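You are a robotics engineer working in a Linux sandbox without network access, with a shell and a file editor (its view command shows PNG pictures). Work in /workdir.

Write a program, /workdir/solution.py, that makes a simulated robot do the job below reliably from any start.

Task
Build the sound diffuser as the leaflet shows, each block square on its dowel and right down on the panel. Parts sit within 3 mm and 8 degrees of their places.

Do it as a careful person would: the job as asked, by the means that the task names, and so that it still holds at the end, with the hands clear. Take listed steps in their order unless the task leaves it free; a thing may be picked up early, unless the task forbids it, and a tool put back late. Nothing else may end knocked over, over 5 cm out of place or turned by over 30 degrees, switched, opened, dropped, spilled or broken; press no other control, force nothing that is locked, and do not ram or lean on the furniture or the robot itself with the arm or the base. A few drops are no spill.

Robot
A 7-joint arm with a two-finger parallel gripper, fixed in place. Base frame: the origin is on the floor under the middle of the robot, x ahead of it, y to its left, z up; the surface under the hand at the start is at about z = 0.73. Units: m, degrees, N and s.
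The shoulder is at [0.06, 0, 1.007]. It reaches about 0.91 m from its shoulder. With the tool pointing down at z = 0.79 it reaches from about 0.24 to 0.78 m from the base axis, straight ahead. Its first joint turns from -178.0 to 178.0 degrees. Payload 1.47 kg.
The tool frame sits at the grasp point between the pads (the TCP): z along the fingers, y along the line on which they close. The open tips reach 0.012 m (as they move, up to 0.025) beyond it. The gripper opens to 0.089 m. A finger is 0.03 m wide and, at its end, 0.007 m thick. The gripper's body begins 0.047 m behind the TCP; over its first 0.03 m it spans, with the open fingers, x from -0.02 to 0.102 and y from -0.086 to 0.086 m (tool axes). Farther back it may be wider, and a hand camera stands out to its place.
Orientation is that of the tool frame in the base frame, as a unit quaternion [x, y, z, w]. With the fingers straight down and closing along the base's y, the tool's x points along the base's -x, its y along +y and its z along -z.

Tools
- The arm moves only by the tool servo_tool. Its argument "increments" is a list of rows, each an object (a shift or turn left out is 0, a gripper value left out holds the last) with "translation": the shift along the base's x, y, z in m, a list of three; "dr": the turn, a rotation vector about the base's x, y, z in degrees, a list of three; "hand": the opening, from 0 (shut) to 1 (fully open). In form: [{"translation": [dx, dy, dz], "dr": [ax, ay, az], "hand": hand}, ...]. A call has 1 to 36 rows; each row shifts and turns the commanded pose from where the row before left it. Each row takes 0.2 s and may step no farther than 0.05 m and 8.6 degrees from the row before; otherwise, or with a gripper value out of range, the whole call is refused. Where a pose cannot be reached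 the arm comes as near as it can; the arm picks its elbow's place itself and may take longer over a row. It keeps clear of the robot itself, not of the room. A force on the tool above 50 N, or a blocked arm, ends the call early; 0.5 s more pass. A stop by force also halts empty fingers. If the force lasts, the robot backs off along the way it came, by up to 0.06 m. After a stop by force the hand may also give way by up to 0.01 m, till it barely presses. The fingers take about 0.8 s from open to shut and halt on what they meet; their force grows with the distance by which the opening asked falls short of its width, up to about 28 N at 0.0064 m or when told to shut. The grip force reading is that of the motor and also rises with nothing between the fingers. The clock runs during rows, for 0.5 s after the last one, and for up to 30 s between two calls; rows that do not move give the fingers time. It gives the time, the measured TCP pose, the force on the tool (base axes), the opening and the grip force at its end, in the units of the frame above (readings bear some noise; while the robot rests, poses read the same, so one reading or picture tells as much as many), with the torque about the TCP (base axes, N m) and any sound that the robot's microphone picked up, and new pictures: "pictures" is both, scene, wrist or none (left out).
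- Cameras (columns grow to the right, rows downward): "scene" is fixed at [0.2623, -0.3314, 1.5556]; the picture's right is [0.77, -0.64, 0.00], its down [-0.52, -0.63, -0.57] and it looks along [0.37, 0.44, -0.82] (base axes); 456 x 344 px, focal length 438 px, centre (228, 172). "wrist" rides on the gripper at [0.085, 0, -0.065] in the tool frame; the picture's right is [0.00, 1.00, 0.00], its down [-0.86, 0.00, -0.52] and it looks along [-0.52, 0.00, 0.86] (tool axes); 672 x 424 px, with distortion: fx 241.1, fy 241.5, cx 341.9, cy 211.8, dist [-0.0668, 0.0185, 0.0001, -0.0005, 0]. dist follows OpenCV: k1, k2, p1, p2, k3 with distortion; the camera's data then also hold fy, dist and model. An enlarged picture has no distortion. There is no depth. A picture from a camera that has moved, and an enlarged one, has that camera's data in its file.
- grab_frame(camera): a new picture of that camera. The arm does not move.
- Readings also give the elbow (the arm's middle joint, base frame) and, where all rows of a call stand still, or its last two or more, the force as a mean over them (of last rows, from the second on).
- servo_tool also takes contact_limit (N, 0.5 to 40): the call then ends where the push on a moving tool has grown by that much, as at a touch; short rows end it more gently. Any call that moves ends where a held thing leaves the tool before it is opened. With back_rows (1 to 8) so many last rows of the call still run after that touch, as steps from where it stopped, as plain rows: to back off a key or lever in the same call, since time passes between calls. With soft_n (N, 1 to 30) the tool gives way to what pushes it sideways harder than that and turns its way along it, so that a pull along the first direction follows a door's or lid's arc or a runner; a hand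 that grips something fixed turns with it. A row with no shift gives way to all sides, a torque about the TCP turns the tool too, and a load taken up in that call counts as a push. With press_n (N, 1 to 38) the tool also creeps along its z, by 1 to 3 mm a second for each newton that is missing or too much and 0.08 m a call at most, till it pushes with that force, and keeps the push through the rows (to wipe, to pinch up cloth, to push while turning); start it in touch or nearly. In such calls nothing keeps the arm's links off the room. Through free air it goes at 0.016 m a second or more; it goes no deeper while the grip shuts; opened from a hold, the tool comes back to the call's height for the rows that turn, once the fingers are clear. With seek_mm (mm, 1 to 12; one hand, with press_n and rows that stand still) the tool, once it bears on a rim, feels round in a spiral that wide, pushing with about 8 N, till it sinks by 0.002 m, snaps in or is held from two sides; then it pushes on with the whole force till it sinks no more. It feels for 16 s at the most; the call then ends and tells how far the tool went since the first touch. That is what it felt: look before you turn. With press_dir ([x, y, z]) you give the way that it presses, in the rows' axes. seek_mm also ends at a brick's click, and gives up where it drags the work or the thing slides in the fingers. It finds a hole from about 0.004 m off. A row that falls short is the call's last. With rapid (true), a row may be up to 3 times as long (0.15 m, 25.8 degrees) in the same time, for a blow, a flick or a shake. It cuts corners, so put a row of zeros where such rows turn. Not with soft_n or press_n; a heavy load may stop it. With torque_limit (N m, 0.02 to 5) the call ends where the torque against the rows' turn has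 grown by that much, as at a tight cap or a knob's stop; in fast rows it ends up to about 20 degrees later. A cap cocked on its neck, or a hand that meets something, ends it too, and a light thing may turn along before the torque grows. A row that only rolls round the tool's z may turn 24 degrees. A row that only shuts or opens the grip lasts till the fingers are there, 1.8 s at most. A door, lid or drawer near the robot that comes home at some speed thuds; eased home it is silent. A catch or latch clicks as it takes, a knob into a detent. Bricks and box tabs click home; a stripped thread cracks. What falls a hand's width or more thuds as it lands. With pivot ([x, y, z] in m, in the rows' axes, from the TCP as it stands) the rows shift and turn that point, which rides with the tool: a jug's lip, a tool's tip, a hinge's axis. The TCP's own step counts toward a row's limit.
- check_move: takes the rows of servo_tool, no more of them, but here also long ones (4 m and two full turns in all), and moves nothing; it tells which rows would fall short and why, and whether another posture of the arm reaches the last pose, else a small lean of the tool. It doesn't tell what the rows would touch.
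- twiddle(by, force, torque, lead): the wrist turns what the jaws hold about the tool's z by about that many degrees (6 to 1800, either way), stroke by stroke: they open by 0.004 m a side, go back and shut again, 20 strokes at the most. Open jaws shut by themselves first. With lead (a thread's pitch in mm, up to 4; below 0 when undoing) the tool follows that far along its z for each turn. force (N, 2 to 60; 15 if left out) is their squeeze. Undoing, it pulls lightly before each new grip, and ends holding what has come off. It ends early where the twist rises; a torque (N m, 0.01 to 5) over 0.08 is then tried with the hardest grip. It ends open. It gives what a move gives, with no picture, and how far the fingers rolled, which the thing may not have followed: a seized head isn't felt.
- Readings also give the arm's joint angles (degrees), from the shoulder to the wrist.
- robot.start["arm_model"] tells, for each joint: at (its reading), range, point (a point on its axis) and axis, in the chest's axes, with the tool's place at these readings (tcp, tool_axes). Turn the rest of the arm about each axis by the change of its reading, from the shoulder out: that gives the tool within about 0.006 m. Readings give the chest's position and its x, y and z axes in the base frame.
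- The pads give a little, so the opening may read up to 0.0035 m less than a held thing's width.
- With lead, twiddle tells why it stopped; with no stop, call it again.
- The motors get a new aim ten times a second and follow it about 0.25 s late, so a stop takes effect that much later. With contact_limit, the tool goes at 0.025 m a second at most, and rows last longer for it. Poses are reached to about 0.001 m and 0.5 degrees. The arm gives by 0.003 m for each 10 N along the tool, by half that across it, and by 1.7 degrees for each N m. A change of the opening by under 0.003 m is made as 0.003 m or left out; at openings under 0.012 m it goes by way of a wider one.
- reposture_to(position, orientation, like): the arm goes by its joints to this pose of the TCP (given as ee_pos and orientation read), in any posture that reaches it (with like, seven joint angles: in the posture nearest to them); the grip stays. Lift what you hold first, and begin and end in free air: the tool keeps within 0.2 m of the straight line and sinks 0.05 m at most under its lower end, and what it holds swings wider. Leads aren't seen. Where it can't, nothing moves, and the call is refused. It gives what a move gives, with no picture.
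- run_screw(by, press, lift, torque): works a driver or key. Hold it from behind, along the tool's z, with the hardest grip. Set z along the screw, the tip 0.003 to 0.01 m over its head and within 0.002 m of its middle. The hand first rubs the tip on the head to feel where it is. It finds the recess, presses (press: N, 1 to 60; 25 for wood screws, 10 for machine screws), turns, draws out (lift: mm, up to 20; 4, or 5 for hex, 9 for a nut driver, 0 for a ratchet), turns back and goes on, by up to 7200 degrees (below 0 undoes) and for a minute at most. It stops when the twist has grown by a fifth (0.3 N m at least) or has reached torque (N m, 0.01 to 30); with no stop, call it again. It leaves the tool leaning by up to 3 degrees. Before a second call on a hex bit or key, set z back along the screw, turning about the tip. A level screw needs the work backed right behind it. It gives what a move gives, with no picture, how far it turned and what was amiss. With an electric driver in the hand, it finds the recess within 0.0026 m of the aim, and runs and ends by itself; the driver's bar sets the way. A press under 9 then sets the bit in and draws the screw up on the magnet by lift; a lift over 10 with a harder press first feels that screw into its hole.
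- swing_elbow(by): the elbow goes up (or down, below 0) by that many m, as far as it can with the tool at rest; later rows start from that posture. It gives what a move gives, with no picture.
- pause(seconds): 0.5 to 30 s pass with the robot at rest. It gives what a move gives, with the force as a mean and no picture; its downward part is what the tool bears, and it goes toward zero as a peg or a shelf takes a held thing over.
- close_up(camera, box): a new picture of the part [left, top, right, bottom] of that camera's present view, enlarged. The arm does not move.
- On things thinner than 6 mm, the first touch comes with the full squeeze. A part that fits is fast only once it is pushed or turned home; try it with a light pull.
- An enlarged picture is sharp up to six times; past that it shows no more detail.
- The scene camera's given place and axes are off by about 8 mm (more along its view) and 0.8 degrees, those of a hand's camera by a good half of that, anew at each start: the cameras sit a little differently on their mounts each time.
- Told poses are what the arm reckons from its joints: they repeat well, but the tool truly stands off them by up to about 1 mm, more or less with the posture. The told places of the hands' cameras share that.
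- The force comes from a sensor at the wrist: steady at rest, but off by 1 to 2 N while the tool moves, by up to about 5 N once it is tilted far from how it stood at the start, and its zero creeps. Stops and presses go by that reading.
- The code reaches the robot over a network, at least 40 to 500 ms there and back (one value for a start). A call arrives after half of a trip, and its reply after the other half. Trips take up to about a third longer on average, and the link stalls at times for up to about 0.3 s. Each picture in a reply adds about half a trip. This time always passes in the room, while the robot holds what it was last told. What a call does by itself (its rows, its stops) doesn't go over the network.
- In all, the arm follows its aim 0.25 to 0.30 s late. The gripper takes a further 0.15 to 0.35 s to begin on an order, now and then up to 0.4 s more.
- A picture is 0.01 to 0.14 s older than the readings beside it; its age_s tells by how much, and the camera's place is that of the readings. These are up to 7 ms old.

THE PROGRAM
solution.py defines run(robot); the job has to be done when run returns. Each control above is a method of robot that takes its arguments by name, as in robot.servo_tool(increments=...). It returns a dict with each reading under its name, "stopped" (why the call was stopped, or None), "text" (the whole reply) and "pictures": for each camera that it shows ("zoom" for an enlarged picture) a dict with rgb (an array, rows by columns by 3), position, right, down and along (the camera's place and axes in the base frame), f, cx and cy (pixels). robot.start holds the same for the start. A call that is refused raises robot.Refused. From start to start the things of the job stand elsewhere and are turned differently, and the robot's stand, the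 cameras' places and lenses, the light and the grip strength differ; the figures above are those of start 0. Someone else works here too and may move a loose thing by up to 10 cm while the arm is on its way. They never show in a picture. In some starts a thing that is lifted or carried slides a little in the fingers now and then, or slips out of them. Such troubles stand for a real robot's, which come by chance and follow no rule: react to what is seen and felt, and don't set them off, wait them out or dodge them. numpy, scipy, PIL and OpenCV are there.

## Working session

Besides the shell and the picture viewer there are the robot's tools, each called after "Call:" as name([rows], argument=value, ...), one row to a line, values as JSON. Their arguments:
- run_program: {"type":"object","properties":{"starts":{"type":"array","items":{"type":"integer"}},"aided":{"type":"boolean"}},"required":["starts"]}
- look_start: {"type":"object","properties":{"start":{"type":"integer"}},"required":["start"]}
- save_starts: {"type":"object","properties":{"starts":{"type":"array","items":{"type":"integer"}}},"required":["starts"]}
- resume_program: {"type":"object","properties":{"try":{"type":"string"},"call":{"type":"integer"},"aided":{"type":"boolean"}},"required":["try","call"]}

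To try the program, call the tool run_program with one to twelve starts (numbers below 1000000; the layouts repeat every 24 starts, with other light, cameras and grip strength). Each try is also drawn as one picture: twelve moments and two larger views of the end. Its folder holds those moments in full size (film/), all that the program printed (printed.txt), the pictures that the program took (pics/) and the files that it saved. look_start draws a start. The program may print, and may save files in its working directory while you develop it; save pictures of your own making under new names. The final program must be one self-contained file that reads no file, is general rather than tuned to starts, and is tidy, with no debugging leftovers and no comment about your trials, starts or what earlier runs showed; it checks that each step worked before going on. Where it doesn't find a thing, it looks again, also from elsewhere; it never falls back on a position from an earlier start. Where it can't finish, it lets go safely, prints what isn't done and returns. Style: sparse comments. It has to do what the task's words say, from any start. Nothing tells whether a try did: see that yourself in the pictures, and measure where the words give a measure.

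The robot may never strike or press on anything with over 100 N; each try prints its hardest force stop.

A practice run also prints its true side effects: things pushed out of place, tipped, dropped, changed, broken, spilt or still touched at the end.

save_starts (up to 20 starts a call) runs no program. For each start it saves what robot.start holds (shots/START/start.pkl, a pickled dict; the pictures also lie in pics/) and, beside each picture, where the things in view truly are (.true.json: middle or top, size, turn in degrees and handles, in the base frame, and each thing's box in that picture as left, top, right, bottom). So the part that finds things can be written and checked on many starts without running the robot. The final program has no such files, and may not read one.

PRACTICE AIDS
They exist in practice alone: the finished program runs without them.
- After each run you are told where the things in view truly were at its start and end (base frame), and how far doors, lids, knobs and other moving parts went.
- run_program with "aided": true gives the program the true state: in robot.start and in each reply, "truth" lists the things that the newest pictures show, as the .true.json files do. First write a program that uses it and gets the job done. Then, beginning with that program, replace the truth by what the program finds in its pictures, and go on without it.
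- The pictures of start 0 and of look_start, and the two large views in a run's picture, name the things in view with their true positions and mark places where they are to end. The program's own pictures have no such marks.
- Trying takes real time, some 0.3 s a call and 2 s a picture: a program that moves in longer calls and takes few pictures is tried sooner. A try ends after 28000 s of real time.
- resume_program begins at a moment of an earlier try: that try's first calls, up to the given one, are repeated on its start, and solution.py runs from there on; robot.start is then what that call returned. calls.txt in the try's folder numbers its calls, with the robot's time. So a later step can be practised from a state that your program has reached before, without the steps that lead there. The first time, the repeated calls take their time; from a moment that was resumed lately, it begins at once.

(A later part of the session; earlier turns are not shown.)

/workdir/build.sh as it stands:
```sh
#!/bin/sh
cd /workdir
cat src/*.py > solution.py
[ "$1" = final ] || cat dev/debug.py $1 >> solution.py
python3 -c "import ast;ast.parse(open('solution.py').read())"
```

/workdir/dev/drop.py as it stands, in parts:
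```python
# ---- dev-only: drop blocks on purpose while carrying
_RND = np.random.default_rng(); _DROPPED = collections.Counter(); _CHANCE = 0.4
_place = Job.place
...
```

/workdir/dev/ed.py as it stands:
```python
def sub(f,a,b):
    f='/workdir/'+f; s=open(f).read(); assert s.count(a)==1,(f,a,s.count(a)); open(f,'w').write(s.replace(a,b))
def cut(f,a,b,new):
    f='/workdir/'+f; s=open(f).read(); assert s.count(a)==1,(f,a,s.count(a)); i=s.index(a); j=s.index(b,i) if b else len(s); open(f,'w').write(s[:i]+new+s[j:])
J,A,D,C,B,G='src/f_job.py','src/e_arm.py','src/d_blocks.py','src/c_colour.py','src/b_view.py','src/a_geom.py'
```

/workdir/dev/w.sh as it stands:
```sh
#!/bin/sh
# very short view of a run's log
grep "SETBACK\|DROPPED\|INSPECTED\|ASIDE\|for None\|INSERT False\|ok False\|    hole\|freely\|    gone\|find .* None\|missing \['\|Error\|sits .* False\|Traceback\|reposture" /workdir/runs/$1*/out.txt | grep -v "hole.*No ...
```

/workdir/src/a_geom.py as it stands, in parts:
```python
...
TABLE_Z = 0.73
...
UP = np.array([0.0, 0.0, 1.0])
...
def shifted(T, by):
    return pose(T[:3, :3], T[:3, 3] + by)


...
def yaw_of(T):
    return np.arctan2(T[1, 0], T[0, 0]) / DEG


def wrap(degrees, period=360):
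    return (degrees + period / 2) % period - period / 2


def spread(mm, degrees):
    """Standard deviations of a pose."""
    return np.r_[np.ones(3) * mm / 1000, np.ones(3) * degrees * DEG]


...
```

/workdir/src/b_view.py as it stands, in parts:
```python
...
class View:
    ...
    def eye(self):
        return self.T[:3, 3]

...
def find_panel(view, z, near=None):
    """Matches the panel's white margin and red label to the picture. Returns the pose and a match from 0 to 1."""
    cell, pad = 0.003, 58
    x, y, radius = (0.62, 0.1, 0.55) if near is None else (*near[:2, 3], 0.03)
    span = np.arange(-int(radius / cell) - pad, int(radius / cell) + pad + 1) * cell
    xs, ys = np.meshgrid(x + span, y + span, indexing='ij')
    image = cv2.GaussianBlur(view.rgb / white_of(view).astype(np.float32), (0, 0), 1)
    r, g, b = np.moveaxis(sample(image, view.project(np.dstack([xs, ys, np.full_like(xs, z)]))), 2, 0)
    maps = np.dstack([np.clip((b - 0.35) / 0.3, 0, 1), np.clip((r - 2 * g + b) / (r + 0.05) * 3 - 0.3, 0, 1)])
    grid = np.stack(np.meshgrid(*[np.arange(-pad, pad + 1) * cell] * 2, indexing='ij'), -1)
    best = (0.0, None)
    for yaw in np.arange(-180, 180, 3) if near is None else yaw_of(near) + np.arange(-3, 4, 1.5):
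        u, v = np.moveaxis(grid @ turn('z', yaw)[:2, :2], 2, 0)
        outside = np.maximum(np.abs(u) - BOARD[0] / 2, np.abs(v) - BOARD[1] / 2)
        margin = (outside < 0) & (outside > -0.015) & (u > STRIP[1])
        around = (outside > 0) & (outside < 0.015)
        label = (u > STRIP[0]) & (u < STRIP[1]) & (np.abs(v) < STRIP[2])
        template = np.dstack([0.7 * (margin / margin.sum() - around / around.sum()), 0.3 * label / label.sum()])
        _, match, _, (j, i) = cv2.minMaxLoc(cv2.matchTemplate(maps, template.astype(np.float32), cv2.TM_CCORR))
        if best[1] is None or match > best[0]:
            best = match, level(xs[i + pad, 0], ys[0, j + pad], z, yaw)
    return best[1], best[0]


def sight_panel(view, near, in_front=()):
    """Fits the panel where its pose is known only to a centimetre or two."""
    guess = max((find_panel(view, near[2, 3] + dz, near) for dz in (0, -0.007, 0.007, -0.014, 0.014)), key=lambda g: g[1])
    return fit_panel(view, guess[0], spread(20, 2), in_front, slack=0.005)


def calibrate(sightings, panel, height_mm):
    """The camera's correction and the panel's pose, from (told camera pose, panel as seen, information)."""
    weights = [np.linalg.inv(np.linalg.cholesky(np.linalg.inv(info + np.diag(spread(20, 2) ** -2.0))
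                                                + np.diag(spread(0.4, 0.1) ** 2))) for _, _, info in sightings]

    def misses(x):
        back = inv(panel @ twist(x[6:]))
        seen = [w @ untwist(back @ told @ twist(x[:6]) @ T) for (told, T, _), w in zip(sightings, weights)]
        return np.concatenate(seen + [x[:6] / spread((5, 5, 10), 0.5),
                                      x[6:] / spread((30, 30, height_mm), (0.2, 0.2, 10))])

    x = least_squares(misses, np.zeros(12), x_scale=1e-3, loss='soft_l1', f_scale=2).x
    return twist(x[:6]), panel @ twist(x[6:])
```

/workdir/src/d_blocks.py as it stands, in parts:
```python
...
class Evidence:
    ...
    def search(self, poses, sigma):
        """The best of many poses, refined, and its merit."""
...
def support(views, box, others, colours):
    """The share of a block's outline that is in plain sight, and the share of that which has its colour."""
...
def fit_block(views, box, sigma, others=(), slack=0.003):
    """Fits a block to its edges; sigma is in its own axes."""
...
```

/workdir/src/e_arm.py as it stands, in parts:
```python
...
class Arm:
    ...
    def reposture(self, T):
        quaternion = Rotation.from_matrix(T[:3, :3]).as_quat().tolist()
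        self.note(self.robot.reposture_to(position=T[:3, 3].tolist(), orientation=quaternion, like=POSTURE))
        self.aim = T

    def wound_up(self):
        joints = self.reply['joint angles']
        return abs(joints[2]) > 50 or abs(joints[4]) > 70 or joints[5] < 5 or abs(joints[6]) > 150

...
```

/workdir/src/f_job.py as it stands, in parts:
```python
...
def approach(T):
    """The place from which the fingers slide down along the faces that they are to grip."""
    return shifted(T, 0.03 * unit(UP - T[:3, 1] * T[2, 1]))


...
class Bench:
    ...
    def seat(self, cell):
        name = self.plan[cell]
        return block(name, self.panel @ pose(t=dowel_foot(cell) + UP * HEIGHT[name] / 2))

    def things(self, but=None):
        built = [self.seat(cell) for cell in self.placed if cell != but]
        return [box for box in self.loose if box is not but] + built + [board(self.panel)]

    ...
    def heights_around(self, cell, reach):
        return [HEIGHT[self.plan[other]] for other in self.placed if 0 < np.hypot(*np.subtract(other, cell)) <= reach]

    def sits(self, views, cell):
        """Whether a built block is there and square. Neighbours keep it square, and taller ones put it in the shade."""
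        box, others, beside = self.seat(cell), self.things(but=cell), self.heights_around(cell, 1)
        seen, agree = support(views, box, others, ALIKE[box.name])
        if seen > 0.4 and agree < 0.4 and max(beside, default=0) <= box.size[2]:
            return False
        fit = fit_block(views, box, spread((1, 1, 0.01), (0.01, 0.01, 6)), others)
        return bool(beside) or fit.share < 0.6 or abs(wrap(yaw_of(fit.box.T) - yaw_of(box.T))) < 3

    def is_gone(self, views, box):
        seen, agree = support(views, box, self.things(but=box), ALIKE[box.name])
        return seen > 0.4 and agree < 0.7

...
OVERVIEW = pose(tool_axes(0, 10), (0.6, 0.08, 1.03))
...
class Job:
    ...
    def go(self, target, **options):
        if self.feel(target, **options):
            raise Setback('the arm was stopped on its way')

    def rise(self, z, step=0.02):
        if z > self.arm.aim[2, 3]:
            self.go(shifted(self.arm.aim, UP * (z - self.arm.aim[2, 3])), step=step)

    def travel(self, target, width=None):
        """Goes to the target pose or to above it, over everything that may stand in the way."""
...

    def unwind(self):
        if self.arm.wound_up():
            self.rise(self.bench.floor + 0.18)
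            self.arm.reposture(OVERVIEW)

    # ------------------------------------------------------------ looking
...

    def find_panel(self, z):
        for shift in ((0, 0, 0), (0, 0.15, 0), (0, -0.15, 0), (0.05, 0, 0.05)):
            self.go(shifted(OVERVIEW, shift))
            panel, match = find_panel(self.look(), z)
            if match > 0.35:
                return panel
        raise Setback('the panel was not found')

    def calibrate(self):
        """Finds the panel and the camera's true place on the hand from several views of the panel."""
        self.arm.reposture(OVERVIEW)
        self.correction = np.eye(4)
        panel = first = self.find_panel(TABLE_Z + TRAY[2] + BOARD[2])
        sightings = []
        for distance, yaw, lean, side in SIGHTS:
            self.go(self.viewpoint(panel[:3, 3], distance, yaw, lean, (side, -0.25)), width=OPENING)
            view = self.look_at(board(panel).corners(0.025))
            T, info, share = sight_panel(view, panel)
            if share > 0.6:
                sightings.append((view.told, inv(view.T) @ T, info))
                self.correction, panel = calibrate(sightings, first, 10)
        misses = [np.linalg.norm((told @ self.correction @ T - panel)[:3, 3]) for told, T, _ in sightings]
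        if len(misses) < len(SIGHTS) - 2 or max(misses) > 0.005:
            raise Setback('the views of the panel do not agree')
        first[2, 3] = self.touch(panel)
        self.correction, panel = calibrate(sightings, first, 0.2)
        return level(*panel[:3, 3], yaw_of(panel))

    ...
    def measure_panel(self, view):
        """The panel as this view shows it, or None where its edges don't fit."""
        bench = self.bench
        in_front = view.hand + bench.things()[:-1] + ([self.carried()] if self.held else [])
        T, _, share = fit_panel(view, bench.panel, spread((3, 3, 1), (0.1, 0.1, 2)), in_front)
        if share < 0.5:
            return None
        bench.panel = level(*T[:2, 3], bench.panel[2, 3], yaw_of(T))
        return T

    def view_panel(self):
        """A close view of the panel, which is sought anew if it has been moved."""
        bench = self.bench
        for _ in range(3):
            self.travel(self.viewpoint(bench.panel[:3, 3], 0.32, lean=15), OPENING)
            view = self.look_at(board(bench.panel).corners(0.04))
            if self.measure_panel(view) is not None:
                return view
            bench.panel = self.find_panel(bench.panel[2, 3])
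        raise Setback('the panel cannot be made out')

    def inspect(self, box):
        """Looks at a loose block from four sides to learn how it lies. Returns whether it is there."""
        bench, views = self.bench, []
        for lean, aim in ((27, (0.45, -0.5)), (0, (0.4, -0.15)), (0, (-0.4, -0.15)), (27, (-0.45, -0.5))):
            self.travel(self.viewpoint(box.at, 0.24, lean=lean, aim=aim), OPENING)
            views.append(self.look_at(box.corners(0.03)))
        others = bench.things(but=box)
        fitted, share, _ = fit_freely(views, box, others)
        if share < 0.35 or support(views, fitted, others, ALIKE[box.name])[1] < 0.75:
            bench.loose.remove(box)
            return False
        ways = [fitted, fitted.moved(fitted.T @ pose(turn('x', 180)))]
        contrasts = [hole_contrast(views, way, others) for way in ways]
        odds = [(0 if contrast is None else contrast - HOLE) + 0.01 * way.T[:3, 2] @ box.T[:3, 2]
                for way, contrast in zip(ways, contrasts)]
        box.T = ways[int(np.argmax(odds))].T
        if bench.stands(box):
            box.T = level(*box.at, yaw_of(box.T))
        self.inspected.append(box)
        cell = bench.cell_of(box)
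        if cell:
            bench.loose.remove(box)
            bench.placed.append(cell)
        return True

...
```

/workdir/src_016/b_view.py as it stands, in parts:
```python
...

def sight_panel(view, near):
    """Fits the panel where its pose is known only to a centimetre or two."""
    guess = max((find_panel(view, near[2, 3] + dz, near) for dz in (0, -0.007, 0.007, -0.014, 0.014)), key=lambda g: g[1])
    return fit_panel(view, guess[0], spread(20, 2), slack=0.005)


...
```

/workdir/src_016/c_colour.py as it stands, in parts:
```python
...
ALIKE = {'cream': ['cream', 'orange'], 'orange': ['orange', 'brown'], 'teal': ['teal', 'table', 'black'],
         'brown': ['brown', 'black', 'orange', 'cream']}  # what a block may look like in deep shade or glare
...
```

View /workdir/pics/a.png

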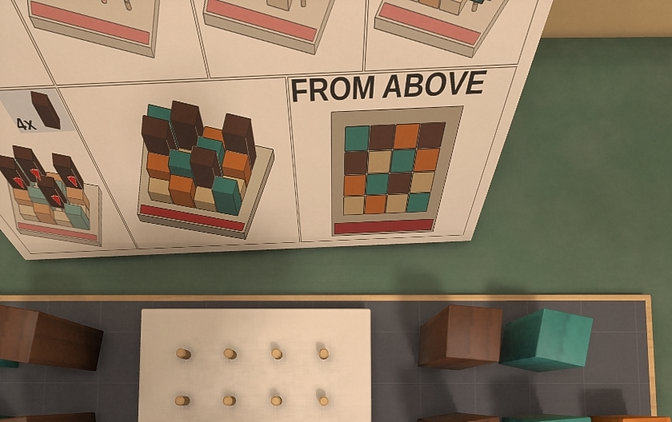

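```bash
cd /workdir && python3 - <<'E'
import glob,re,ast
for f in sorted(glob.glob('runs/02*/out.txt')):
    J=[];st=[]
    for l in open(f):
        m=re.search(r'move \[(.*?)\] err.* J (\[.*?\])',l)
        if m: J.append((ast.literal_eval(m[2]),m[1].split()))
        if 'stopped' in l and 'left the tool' not in l and 'CL' not in l: st.append(l[-160:])
    lo=sorted(J,key=lambda j:j[0][3])[:2]; print(f[5:16],[(j[0][3],j[1]) for j in lo],'max',max(j[0][3] for j in J),st[:2])
E
grep -h -o "stopped in row [0-9]*: .*" runs/*/out.txt | sed -E 's/[0-9.]+/N/g' | cut -c1-200 | sort | uniq -c | sort -rn | head
```

```text
020_start5/ [(50, ['675.4', '369.4', '914.6']), (51, ['782.9', '-32.1', '925.7'])] max 161 []
021_start10 [(52, ['649.7', '389.7', '877.6']), (54, ['649.6', '390.4', '864.2'])] max 129 []
021_start13 [(65, ['689.4', '-261.1', '903.3']), (69, ['689.4', '-261.9', '864.2'])] max 141 []
021_start15 [(50, ['735.5', '209.3', '921.4']), (51, ['661.5', '447.7', '874.6'])] max 156 []
021_start31 [(50, ['685.4', '362.3', '904.2']), (55, ['685.7', '362.6', '864.1'])] max 137 []
022_start17 [(45, ['747.2', '-169.8', '930.']), (48, ['740.9', '-157.', '868.4'])] max 160 []
022_start22 [(50, ['755.1', '-212.', '898.6']), (50, ['755.1', '-212.', '898.6'])] max 160 []
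022_start27 [(52, ['680.8', '342.6', '897.8']), (53, ['700.7', '324.8', '903.4'])] max 160 []
    264 stopped in row N: the force on the tool changed by as much as was asked; the commanded pose now lies on the row's line, as far along as the tool got CL
     11 stopped in row N: the held thing left the tool; the commanded pose is now the measured one 
     10 stopped in row N: the force on the tool changed by as much as was asked; the commanded pose now lies on the row's line, as far along as the tool got t N {'contact_limit': N}
      2 stopped in row N: the held thing left the tool; the commanded pose is now the measured one
      2 stopped in row N: it sank and bears again, or is held from two sides; the commanded pose is now the measured one
      1 stopped in row N: the held thing left the tool; the commanded pose is now the measured one CL
      1 stopped in row N: the force on the tool passed its limit at N N (the readings are from after the stop); the commanded pose is now the measured one 
```

```bash
cd /workdir && python3 - <<'E'
exec(open('/workdir/dev/ed.py').read())
sub(B,"def sight_panel(view, near, in_front=()):","def sight_panel(view, near):")
sub(B,"spread(20, 2), in_front, slack=0.005)","spread(20, 2), slack=0.005)")
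sub(B,"    span = np.arange(-int(radius / cell) - pad, int(radius / cell) + pad + 1) * cell\n    xs, ys = np.meshgrid(x + span, y + span, indexing='ij')",
      "    steps = np.arange(-int(radius / cell) - pad, int(radius / cell) + pad + 1) * cell\n    xs, ys = np.meshgrid(x + steps, y + steps, indexing='ij')")
sub(B,"def calibrate(sightings, panel, height_mm):","def solve_camera(sightings, panel, height_mm):")
sub(J,"panel = calibrate(sightings, first, 10)","panel = solve_camera(sightings, first, 10)")
sub(J,"panel = calibrate(sightings, first, 0.2)","panel = solve_camera(sightings, first, 0.2)")
sub(J,"    def find_panel(self, z):","    def seek_panel(self, z):")
sub(J,"self.find_panel(TABLE_Z","self.seek_panel(TABLE_Z")
sub(J,"self.find_panel(bench.panel","self.seek_panel(bench.panel")
sub(J,"""    def unwind(self):
        if self.arm.wound_up():
            self.rise(self.bench.floor + 0.18)
            self.arm.reposture(OVERVIEW)
""","""    def go_home(self):
        \"\"\"Goes to the overview pose, in the arm's usual posture if it can.\"\"\"
        self.rise(TABLE_Z + 0.21)
        try:
            self.arm.reposture(OVERVIEW)
        except self.arm.robot.Refused:
            self.go(OVERVIEW)

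    def unwind(self):
        if self.arm.wound_up():
            self.go_home()
""")
sub(J,"""        self.arm.reposture(OVERVIEW)
        self.correction = np.eye(4)""","""        self.go_home()
        self.correction = np.eye(4)""")
sub(J,"""        bench = self.bench
        self.travel(shifted(grip.T, UP * max(0.06,""","""        bench = self.bench
        self.tried.append(grip.T)
        self.travel(shifted(grip.T, UP * max(0.06,""")
sub(J,"""        bench.loose.remove(box)
        self.tried.append(T)
        self.go(approach(T)""","""        bench.loose.remove(box)
        self.go(approach(T)""")
E
./build.sh
```

```text
(no output)
```

Call:
run_program(starts=[979,981,983,966,968,969], aided=true)

```text
start 979: the program ran to its end; ended at 888 s after 443 calls; force stops 0; side effects: none; picture: runs/023_start979/film.png
truly, at the start (base frame, m): diffuser back panel middle [0.62, 0.177, 0.757], turned -90.0 degrees; teal wood block middle [0.7, -0.063, 0.771], turned -102.0 degrees; brown wood block middle [0.7, 0.012, 0.781], turned -95.0 degrees; orange wood block middle [0.62, -0.138, 0.761], turned -88.0 degrees; brown wood block middle [0.62, 0.012, 0.781], turned -81.0 degrees; brown wood block middle [0.7, 0.342, 0.781], turned -99.0 degrees; cream wood block middle [0.53, -0.132, 0.751], turned 95.0 degrees; teal wood block middle [0.62, -0.063, 0.771], turned -85.0 degrees; orange wood block middle [0.54, 0.012, 0.761], turned -78.0 degrees; orange wood block middle [0.54, 0.342, 0.761], turned -96.0 degrees; teal wood block middle [0.7, 0.417, 0.771], turned -89.0 degrees; brown wood block middle [0.62, 0.342, 0.781], turned -82.0 degrees; cream wood block middle [0.54, -0.063, 0.751], turned -100.0 degrees; cream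 wood block middle [0.62, 0.492, 0.751], turned -93.0 degrees; orange wood block middle [0.54, 0.417, 0.761], turned -86.0 degrees; cream wood block middle [0.54, 0.492, 0.751], turned -79.0 degrees
truly, at the end (base frame, m): diffuser back panel middle [0.62, 0.177, 0.757], turned -90.0 degrees; teal wood block middle [0.613, 0.197, 0.793], turned -90.0 degrees; brown wood block middle [0.652, 0.237, 0.803], turned -90.0 degrees; orange wood block middle [0.612, 0.236, 0.783], turned -90.0 degrees; brown wood block middle [0.612, 0.157, 0.803], turned -89.0 degrees; brown wood block middle [0.691, 0.197, 0.803], turned -90.0 degrees; cream wood block middle [0.573, 0.236, 0.773], turned 90.0 degrees; teal wood block middle [0.573, 0.118, 0.793], turned -90.0 degrees; orange wood block middle [0.573, 0.197, 0.783], turned -90.0 degrees; orange wood block middle [0.652, 0.118, 0.783], turned -90.0 degrees; teal wood block middle [0.692, 0.236, 0.793], turned -90.0 degrees; brown wood block middle [0.692, 0.118, 0.803], turned -90.0 degrees; cream wood block middle [0.573, 0.157, 0.773], turned -90.0 degrees; cream wood block middle [0.652, 0.197, 0.773], turned -90.0 degrees; orange wood block middle [0.692, 0.157, 0.783], turned -89.0 degrees; cream wood block middle [0.612, 0.118, 0.773], turned -90.0 degrees
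1x SETBACK a block slipped out of the fingers
1x     INSERT False [-0.55  0.41 22.84]
1x Done: all blocks sit on their dowels.

start 981: the program ran to its end; ended at 698 s after 410 calls; force stops 0; side effects: none; picture: runs/023_start981/film.png
truly, at the start (base frame, m): diffuser back panel middle [0.67, 0.123, 0.757], turned -90.0 degrees; teal wood block middle [0.75, -0.117, 0.771], turned -102.0 degrees; brown wood block middle [0.75, -0.042, 0.781], turned -95.0 degrees; orange wood block middle [0.67, -0.192, 0.761], turned -88.0 degrees; brown wood block middle [0.67, -0.042, 0.781], turned -81.0 degrees; brown wood block middle [0.751, 0.288, 0.781], turned -99.0 degrees; cream wood block middle [0.59, -0.192, 0.751], turned -92.0 degrees; teal wood block middle [0.67, -0.117, 0.771], turned -85.0 degrees; orange wood block middle [0.59, -0.042, 0.761], turned -78.0 degrees; orange wood block middle [0.593, 0.275, 0.761], turned -141.0 degrees; teal wood block middle [0.751, 0.363, 0.771], turned -89.0 degrees; brown wood block middle [0.671, 0.288, 0.781], turned -82.0 degrees; cream wood block middle [0.59, -0.117, 0.751], turned -100.0 degrees; cream wood block middle [0.671, 0.438, 0.751], turned -93.0 degrees; orange wood block middle [0.591, 0.363, 0.761], turned -86.0 degrees; cream wood block middle [0.58, 0.433, 0.751], turned 68.0 degrees
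truly, at the end (base frame, m): diffuser back panel middle [0.671, 0.123, 0.757], turned -90.0 degrees; teal wood block middle [0.663, 0.142, 0.793], turned -90.0 degrees; brown wood block middle [0.742, 0.063, 0.803], turned -90.0 degrees; orange wood block middle [0.742, 0.102, 0.783], turned -90.0 degrees; brown wood block middle [0.663, 0.103, 0.803], turned -90.0 degrees; brown wood block middle [0.742, 0.142, 0.803], turned -90.0 degrees; cream wood block middle [0.624, 0.182, 0.773], turned -90.0 degrees; teal wood block middle [0.624, 0.063, 0.793], turned -90.0 degrees; orange wood block middle [0.624, 0.142, 0.783], turned -90.0 degrees; orange wood block middle [0.663, 0.182, 0.783], turned -180.0 degrees; teal wood block middle [0.742, 0.182, 0.793], turned -90.0 degrees; brown wood block middle [0.703, 0.182, 0.803], turned -90.0 degrees; cream wood block middle [0.624, 0.103, 0.773], turned -90.0 degrees; cream wood block middle [0.703, 0.142, 0.773], turned -90.0 degrees; orange wood block middle [0.702, 0.063, 0.783], turned -90.0 degrees; cream wood block middle [0.663, 0.064, 0.773], turned 90.0 degrees
1x     INSERT False [ 1.44 -0.11 14.17]
1x Done: all blocks sit on their dowels.

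start 983: the program ran to its end; ended at 728 s after 402 calls; force stops 0; side effects: none; picture: runs/023_start983/film.png
truly, at the start (base frame, m): diffuser back panel middle [0.621, 0.119, 0.757], turned -88.0 degrees; teal wood block middle [0.709, -0.119, 0.771], turned -100.0 degrees; brown wood block middle [0.706, -0.044, 0.781], turned -93.0 degrees; orange wood block middle [0.632, -0.196, 0.761], turned -86.0 degrees; brown wood block middle [0.626, -0.046, 0.781], turned -79.0 degrees; brown wood block middle [0.695, 0.286, 0.781], turned -97.0 degrees; cream wood block middle [0.541, -0.18, 0.751], turned -92.0 degrees; teal wood block middle [0.629, -0.121, 0.771], turned -83.0 degrees; orange wood block middle [0.546, -0.049, 0.761], turned -76.0 degrees; orange wood block middle [0.535, 0.281, 0.761], turned -94.0 degrees; teal wood block middle [0.692, 0.361, 0.771], turned -87.0 degrees; brown wood block middle [0.615, 0.283, 0.781], turned -80.0 degrees; cream wood block middle [0.549, -0.124, 0.751], turned -98.0 degrees; cream wood block middle [0.61, 0.433, 0.751], turned -91.0 degrees; orange wood block middle [0.532, 0.356, 0.761], turned -84.0 degrees; cream wood block middle [0.53, 0.431, 0.751], turned -77.0 degrees
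truly, at the end (base frame, m): diffuser back panel middle [0.621, 0.119, 0.757], turned -88.0 degrees; teal wood block middle [0.654, 0.1, 0.793], turned -88.0 degrees; brown wood block middle [0.695, 0.062, 0.803], turned -88.0 degrees; orange wood block middle [0.693, 0.101, 0.783], turned -88.0 degrees; brown wood block middle [0.615, 0.099, 0.803], turned -88.0 degrees; brown wood block middle [0.692, 0.141, 0.803], turned -88.0 degrees; cream wood block middle [0.572, 0.177, 0.773], turned -178.0 degrees; teal wood block middle [0.576, 0.057, 0.793], turned -88.0 degrees; orange wood block middle [0.574, 0.137, 0.783], turned -88.0 degrees; orange wood block middle [0.612, 0.177, 0.783], turned -88.0 degrees; teal wood block middle [0.691, 0.18, 0.793], turned -88.0 degrees; brown wood block middle [0.651, 0.179, 0.803], turned -88.0 degrees; cream wood block middle [0.575, 0.097, 0.773], turned -88.0 degrees; cream wood block middle [0.653, 0.139, 0.773], turned -88.0 degrees; orange wood block middle [0.655, 0.061, 0.783], turned -88.0 degrees; cream wood block middle [0.616, 0.059, 0.773], turned -88.0 degrees
1x Done: all blocks sit on their dowels.

start 966: the program ran to its end; ended at 780 s after 437 calls; force stops 0; side effects: none; picture: runs/023_start966/film.png
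truly, at the start (base frame, m): diffuser back panel middle [0.665, 0.077, 0.757], turned -88.0 degrees; teal wood block middle [0.753, -0.16, 0.771], turned -100.0 degrees; brown wood block middle [0.751, -0.085, 0.781], turned -93.0 degrees; orange wood block middle [0.676, -0.238, 0.761], turned -86.0 degrees; brown wood block middle [0.671, -0.088, 0.781], turned -79.0 degrees; brown wood block middle [0.739, 0.245, 0.781], turned -97.0 degrees; cream wood block middle [0.596, -0.241, 0.751], turned -90.0 degrees; teal wood block middle [0.674, -0.163, 0.771], turned -83.0 degrees; orange wood block middle [0.591, -0.091, 0.761], turned -76.0 degrees; orange wood block middle [0.579, 0.239, 0.761], turned -94.0 degrees; teal wood block middle [0.736, 0.32, 0.771], turned -87.0 degrees; brown wood block middle [0.659, 0.242, 0.781], turned -80.0 degrees; cream wood block middle [0.594, -0.166, 0.751], turned -98.0 degrees; cream wood block middle [0.654, 0.392, 0.751], turned -91.0 degrees; orange wood block middle [0.576, 0.314, 0.761], turned -84.0 degrees; cream wood block middle [0.574, 0.389, 0.751], turned -77.0 degrees
truly, at the end (base frame, m): diffuser back panel middle [0.666, 0.077, 0.757], turned -88.0 degrees; teal wood block middle [0.698, 0.058, 0.793], turned -88.0 degrees; brown wood block middle [0.739, 0.02, 0.803], turned -88.0 degrees; orange wood block middle [0.737, 0.059, 0.783], turned -88.0 degrees; brown wood block middle [0.659, 0.057, 0.803], turned -88.0 degrees; brown wood block middle [0.736, 0.099, 0.803], turned -88.0 degrees; cream wood block middle [0.616, 0.134, 0.773], turned -88.0 degrees; teal wood block middle [0.621, 0.016, 0.793], turned -88.0 degrees; orange wood block middle [0.618, 0.095, 0.783], turned -88.0 degrees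; orange wood block middle [0.656, 0.136, 0.783], turned -88.0 degrees; teal wood block middle [0.735, 0.138, 0.793], turned -88.0 degrees; brown wood block middle [0.695, 0.137, 0.803], turned -88.0 degrees; cream wood block middle [0.619, 0.056, 0.773], turned -88.0 degrees; cream wood block middle [0.697, 0.097, 0.773], turned -88.0 degrees; orange wood block middle [0.7, 0.019, 0.783], turned -88.0 degrees; cream wood block middle [0.66, 0.018, 0.773], turned -88.0 degrees
1x     INSERT False [ 0.78 -0.56 43.85]
1x     INSERT False [ 0.98 -0.2  44.19]
1x SETBACK the teal block is not where it was
1x Done: all blocks sit on their dowels.

start 968: the program ran to its end; ended at 931 s after 503 calls; force stops 0; side effects: none; picture: runs/023_start968/film.png
truly, at the start (base frame, m): diffuser back panel middle [0.639, 0.134, 0.757], turned -88.0 degrees; teal wood block middle [0.726, -0.104, 0.771], turned -100.0 degrees; brown wood block middle [0.724, -0.029, 0.781], turned -93.0 degrees; orange wood block middle [0.648, -0.181, 0.761], turned -86.0 degrees; brown wood block middle [0.644, -0.031, 0.781], turned -79.0 degrees; brown wood block middle [0.715, 0.301, 0.781], turned -97.0 degrees; cream wood block middle [0.568, -0.183, 0.751], turned -90.0 degrees; teal wood block middle [0.646, -0.106, 0.771], turned -83.0 degrees; orange wood block middle [0.564, -0.033, 0.761], turned -76.0 degrees; orange wood block middle [0.555, 0.297, 0.761], turned -94.0 degrees; teal wood block middle [0.713, 0.376, 0.771], turned -87.0 degrees; brown wood block middle [0.635, 0.299, 0.781], turned -80.0 degrees; cream wood block middle [0.566, -0.108, 0.751], turned -98.0 degrees; cream wood block middle [0.631, 0.449, 0.751], turned -91.0 degrees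; orange wood block middle [0.553, 0.372, 0.761], turned -84.0 degrees; cream wood block middle [0.551, 0.447, 0.751], turned -77.0 degrees
truly, at the end (base frame, m): diffuser back panel middle [0.639, 0.134, 0.757], turned -88.0 degrees; teal wood block middle [0.631, 0.154, 0.793], turned -88.0 degrees; brown wood block middle [0.712, 0.076, 0.803], turned -89.0 degrees; orange wood block middle [0.711, 0.116, 0.783], turned -88.0 degrees; brown wood block middle [0.632, 0.114, 0.803], turned -88.0 degrees; brown wood block middle [0.71, 0.155, 0.803], turned -89.0 degrees; cream wood block middle [0.593, 0.113, 0.773], turned 1.0 degrees; teal wood block middle [0.593, 0.074, 0.793], turned -88.0 degrees; orange wood block middle [0.591, 0.152, 0.783], turned -88.0 degrees; orange wood block middle [0.63, 0.193, 0.783], turned -88.0 degrees; teal wood block middle [0.709, 0.195, 0.793], turned -88.0 degrees; brown wood block middle [0.669, 0.194, 0.803], turned -88.0 degrees; cream wood block middle [0.59, 0.192, 0.773], turned -88.0 degrees; cream wood block middle [0.67, 0.154, 0.773], turned -89.0 degrees; orange wood block middle [0.672, 0.075, 0.783], turned -88.0 degrees; cream wood block middle [0.633, 0.075, 0.773], turned -88.0 degrees
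1x SETBACK a block slipped out of the fingers
1x SETBACK the arm was stopped on its way
1x Done: all blocks sit on their dowels.

start 969: the program ran to its end; ended at 784 s after 482 calls; force stops 0; side effects: none; picture: runs/023_start969/film.png
truly, at the start (base frame, m): diffuser back panel middle [0.638, 0.025, 0.757], turned -91.0 degrees; teal wood block middle [0.713, -0.216, 0.771], turned -103.0 degrees; brown wood block middle [0.714, -0.141, 0.781], turned -96.0 degrees; orange wood block middle [0.631, -0.29, 0.761], turned -89.0 degrees; brown wood block middle [0.634, -0.14, 0.781], turned -82.0 degrees; brown wood block middle [0.721, 0.189, 0.781], turned -100.0 degrees; cream wood block middle [0.551, -0.288, 0.751], turned -93.0 degrees; teal wood block middle [0.633, -0.215, 0.771], turned -86.0 degrees; orange wood block middle [0.554, -0.138, 0.761], turned -79.0 degrees; orange wood block middle [0.561, 0.192, 0.761], turned -97.0 degrees; teal wood block middle [0.723, 0.264, 0.771], turned -90.0 degrees; brown wood block middle [0.641, 0.19, 0.781], turned -83.0 degrees; cream wood block middle [0.553, -0.213, 0.751], turned -101.0 degrees; cream wood block middle [0.645, 0.34, 0.751], turned -94.0 degrees; orange wood block middle [0.563, 0.267, 0.761], turned -87.0 degrees; cream wood block middle [0.565, 0.342, 0.751], turned -80.0 degrees
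truly, at the end (base frame, m): diffuser back panel middle [0.638, 0.025, 0.757], turned -91.0 degrees; teal wood block middle [0.67, 0.005, 0.793], turned -88.0 degrees; brown wood block middle [0.708, -0.035, 0.803], turned -91.0 degrees; orange wood block middle [0.709, 0.004, 0.783], turned -91.0 degrees; brown wood block middle [0.63, 0.006, 0.803], turned -91.0 degrees; brown wood block middle [0.71, 0.044, 0.803], turned -91.0 degrees; cream wood block middle [0.592, 0.086, 0.773], turned -91.0 degrees; teal wood block middle [0.631, 0.045, 0.793], turned -91.0 degrees; orange wood block middle [0.592, 0.046, 0.783], turned -91.0 degrees; orange wood block middle [0.631, 0.085, 0.783], turned -87.0 degrees; teal wood block middle [0.711, 0.083, 0.793], turned -91.0 degrees; brown wood block middle [0.671, 0.084, 0.803], turned -91.0 degrees; cream wood block middle [0.591, 0.006, 0.773], turned -91.0 degrees; cream wood block middle [0.67, 0.045, 0.773], turned -91.0 degrees; orange wood block middle [0.668, -0.035, 0.783], turned -91.0 degrees; cream wood block middle [0.629, -0.033, 0.773], turned -91.0 degrees
1x SETBACK the fingers did not get a good hold of the orange block
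1x SETBACK a block slipped out of the fingers
1x     INSERT False [ 0.33 -0.08 44.46]
1x Done: all blocks sit on their dowels.
```

```bash
cd /workdir; for s in 979 966 968 969; do echo == $s; dev/w.sh 023_start$s | grep -v "^ .1. reposture"; done; grep -B8 -A2 "arm was stopped" runs/023_start968/out.txt | sed -E 's/ +/ /g; s/J \[[^]]*\]//' | cut -c1-200; grep -B8 "not where" runs/023_start966/out.txt | sed -E 's/ +/ /g; s/J \[[^]]*\]//' | cut -c1-160
```

```text
== 979
 share 0.93 [1.02 1. ] hole 0.02INSPECTED True cream [ 529.6 -130.5 752.3] axis [0. 0. 1.] yaw 4.7 | [-0.4 1.5 1.3] tilt 0 yaw 5.0
SETBACK a block slipped out of the fingers
 share 0.82 [1.02 1. ] hole 0.01INSPECTED True orange [538.3 15.4 763.1] axis [0. 0. 1.] yaw 12.7 | [-0.7 1.4 2.1] tilt 0 yaw 13.0
 INSERT False [-0.55 0.41 22.84]
== 966
 INSERT False [ 0.78 -0.56 43.85]
 INSERT False [ 0.98 -0.2 44.19]
 gone teal [ 672.8 -164.4 772.4] axis [0. 0. 1.] yaw 5.7 | [62.8 -2.4 1.4] tilt 0 yaw 9.0
SETBACK the teal block is not where it was
 share 0.75 [1.01 1. ] hole 0.04INSPECTED True teal [ 609.5 -163. 772.8] axis [0. 0. 1.] yaw 9.0 | [-0.5 -1. 1.8] tilt 0 yaw 9.0
== 968
SETBACK a block slipped out of the fingers
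 share 0.82 [1.02 1. ] hole 1.20INSPECTED True cream [ 529.6 -173.9 751.8] axis [ 0. -0.02 -1. ] yaw -32.3 | [0.6 1.1 0.8] tilt 180 yaw -32.0
 grip cream [ 529.6 -173.9 751.8] axis [ 0. -0.02 -1. ] yaw -32.3 for None cost 19.31 cpu 14.6 yaw -32 lean -30 roll 1 w 0.06
ASIDE cream
 share 0.93 [1.02 1. ] hole 0.03 hole 0.08INSPECTED True cream [438.4 -20.9 749.7] axis [ 0. -1. -0.] yaw 0.2 | [0.4 1.1 0.7] tilt 90 yaw 0.0
 grip cream [438.4 -20.9 749.7] axis [ 0. -1. -0.] yaw 0.2 for None cost 7.84 cpu 14.6 yaw -90 lean -30 roll 0 w 0.06
ASIDE cream
 [170] reposture
 share 0.86 [1.02 1. ] hole 0.02INSPECTED True cream [434.6 129.9 743. ] axis [0. 0. 1.] yaw 44.9 | [0.6 0.9 1. ] tilt 0 yaw -45.0
SETBACK the arm was stopped on its way
 share 0.96 [1.02 1. ] hole 0.02INSPECTED True cream [418.9 174.7 743. ] axis [0. 0. 1.] yaw 39.8 | [-0.1 0.7 1. ] tilt 0 yaw 40.0
== 969
SETBACK the fingers did not get a good hold of the orange block
 share 0.61 [1.02 1. ] hole 0.01INSPECTED True orange [569.9 343.7 760.4] axis [0. 0. 1.] yaw -9.8 | [-1.1 -0.3 -0.6] tilt 0 yaw -10.0
SETBACK a block slipped out of the fingers
 share 0.51 [1.02 1. ] hole 0.04INSPECTED True teal [648.4 43.9 828.1] axis [ 0.05 -0.59 0.8 ] yaw 8.5 | [-21.6 38.9 35.1] tilt 0 yaw 2.0
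 grip teal [648.4 43.9 828.1] axis [ 0.05 -0.59 0.8 ] yaw 8.5 for None cost 3.86 cpu 2.9 yaw -82 lean 0 roll -3 w 0.06
ASIDE teal
 share 0.68 [1.03 1. ] hole 0.03INSPECTED True teal [431.9 105.1 762.3] axis [ 0. 0 1.] yaw 44.6 | [-238.1 100.1 -30.7] tilt 0 yaw 2.0
 INSERT False [ 0.33 -0.08 44.46]
INSPECTED True cream [434.6 129.9 743. ] axis [0. 0. 1.] yaw 44.9 | true off [0.6 0.9 1. ] tilt 0 yaw -45.0
 grip cream [434.6 129.9 743. ] axis [0. 0. 1.] yaw 44.9 for (3, 2) cost 2.63 cpu 0.2 yaw 45 lean 4 roll 0 w 0.06
 [179] t370.6 move [433.8 129.1 864.2] err [-0.1 0.01 0.03 -0.04 0.02 -0.35]  F [-0.3, 0.4, -0.7] w 0.06 
 [180] picture #61 pick
 remeasure cream [434.1 129.7 743. ] axis [0. 0. 1.] yaw -44.6 [-0.46 0.24 0. 0. 0. 0.44] 0.99 | true off [0.1 0.7 1. ] tilt 0 yaw -45.0
 [181] t372.4 move [433.3 128.9 855.8] err [-0.31 -0.02 0.5 0.04 0.04 0.23]  F [-0.2, 0.8, -1.0] w 0.06 
 [182] t376.1 move [433.3 128.9 794.1] err [-0.11 -0.12 0.61 0.04 0.04 0.23]  F [-0.1, 0.7, -0.5] w 0.06 CL
 [183] t378.0 move [433.3 128.9 764.1] err [ 0.49 0.28 11.81 0.11 0.19 0.24]  F [-1.0, -0.3, 1.9] w 0.06 stopped in row 4: the force on the tool changed by as much as was asked; the commanded pose now
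SETBACK the arm was stopped on its way
 [184] t380.8 move [433.3 128.9 930. ] err [-0.51 -0.02 0.2 -0.06 -0.01 0.23]  F [-0.4, 0.8, -1.4] w 0.06 
SURVEY
 [295] t532.9 move [656.6 96.2 880.6] err [-1.8 -0.9 -4.7 0. 0. 0. ]  F [-0.2, 0.0, 0.5] w 0.0459 
 [296] picture #94 place
 sits (2, 1) True [ 0.11 0.46 -0. 0. 0. 0.34] 1.0 [0.93 0.99] | true off [-41.7 37.1 1.4] tilt 0 yaw 2.0
PLACED (2, 1) teal cpu 33.0
 grip teal [ 672.8 -164.4 772.4] axis [0. 0. 1.] yaw 5.7 for (3, 3) cost 1.27 cpu 0.0 yaw 6 lean 4 roll 0 w 0.06
 [297] t536.1 move [ 672. -164.5 864.9] err [ 0.68 0.26 0.22 -0.19 -0.03 -0.12]  F [-0.2, -0.4, 0.3] w 0.0601 
 [298] picture #95 pick
 gone teal [ 672.8 -164.4 772.4] axis [0. 0. 1.] yaw 5.7 | true off [62.8 -2.4 1.4] tilt 0 yaw 9.0
SETBACK the teal block is not where it was
```

```bash
cd /workdir && python3 - <<'E'
exec(open('/workdir/dev/ed.py').read())
cut(J,"    def sits(self, views, cell):","    def is_gone(",'''    def sits(self, views, cell):
        """Whether a built block is there and square. A taller neighbour puts it in the shade, but also keeps it so."""
        box, others, beside = self.seat(cell), self.things(but=cell), self.heights_around(cell, 1)
        if max(beside, default=0) > box.size[2]:
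            return True
        seen, agree = support(views, box, others, ALIKE[box.name])
        fit = fit_block(views, box, spread((1, 1, 0.01), (0.01, 0.01, 6)), others)
        skewed = fit.share > 0.6 and abs(wrap(yaw_of(fit.box.T) - yaw_of(box.T))) > (6 if beside else 3)
        return not (seen > 0.4 and agree < 0.4 or skewed)

''')
E
sed -n '/def sits/,/def remeasure/p' src/f_job.py; sed -i 's/_CHANCE = 0.4/_CHANCE = 0.3/' dev/drop.py && ./build.sh dev/drop.py
```

```text
    def sits(self, views, cell):
        """Whether a built block is there and square. A taller neighbour puts it in the shade, but also keeps it so."""
        box, others, beside = self.seat(cell), self.things(but=cell), self.heights_around(cell, 1)
        if max(beside, default=0) > box.size[2]:
            return True
        seen, agree = support(views, box, others, ALIKE[box.name])
        fit = fit_block(views, box, spread((1, 1, 0.01), (0.01, 0.01, 6)), others)
        skewed = fit.share > 0.6 and abs(wrap(yaw_of(fit.box.T) - yaw_of(box.T))) > (6 if beside else 3)
        return not (seen > 0.4 and agree < 0.4 or skewed)

    def is_gone(self, views, box):
        seen, agree = support(views, box, self.things(but=box), ALIKE[box.name])
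        return seen > 0.4 and agree < 0.7

    def remeasure(self, views, box):
```

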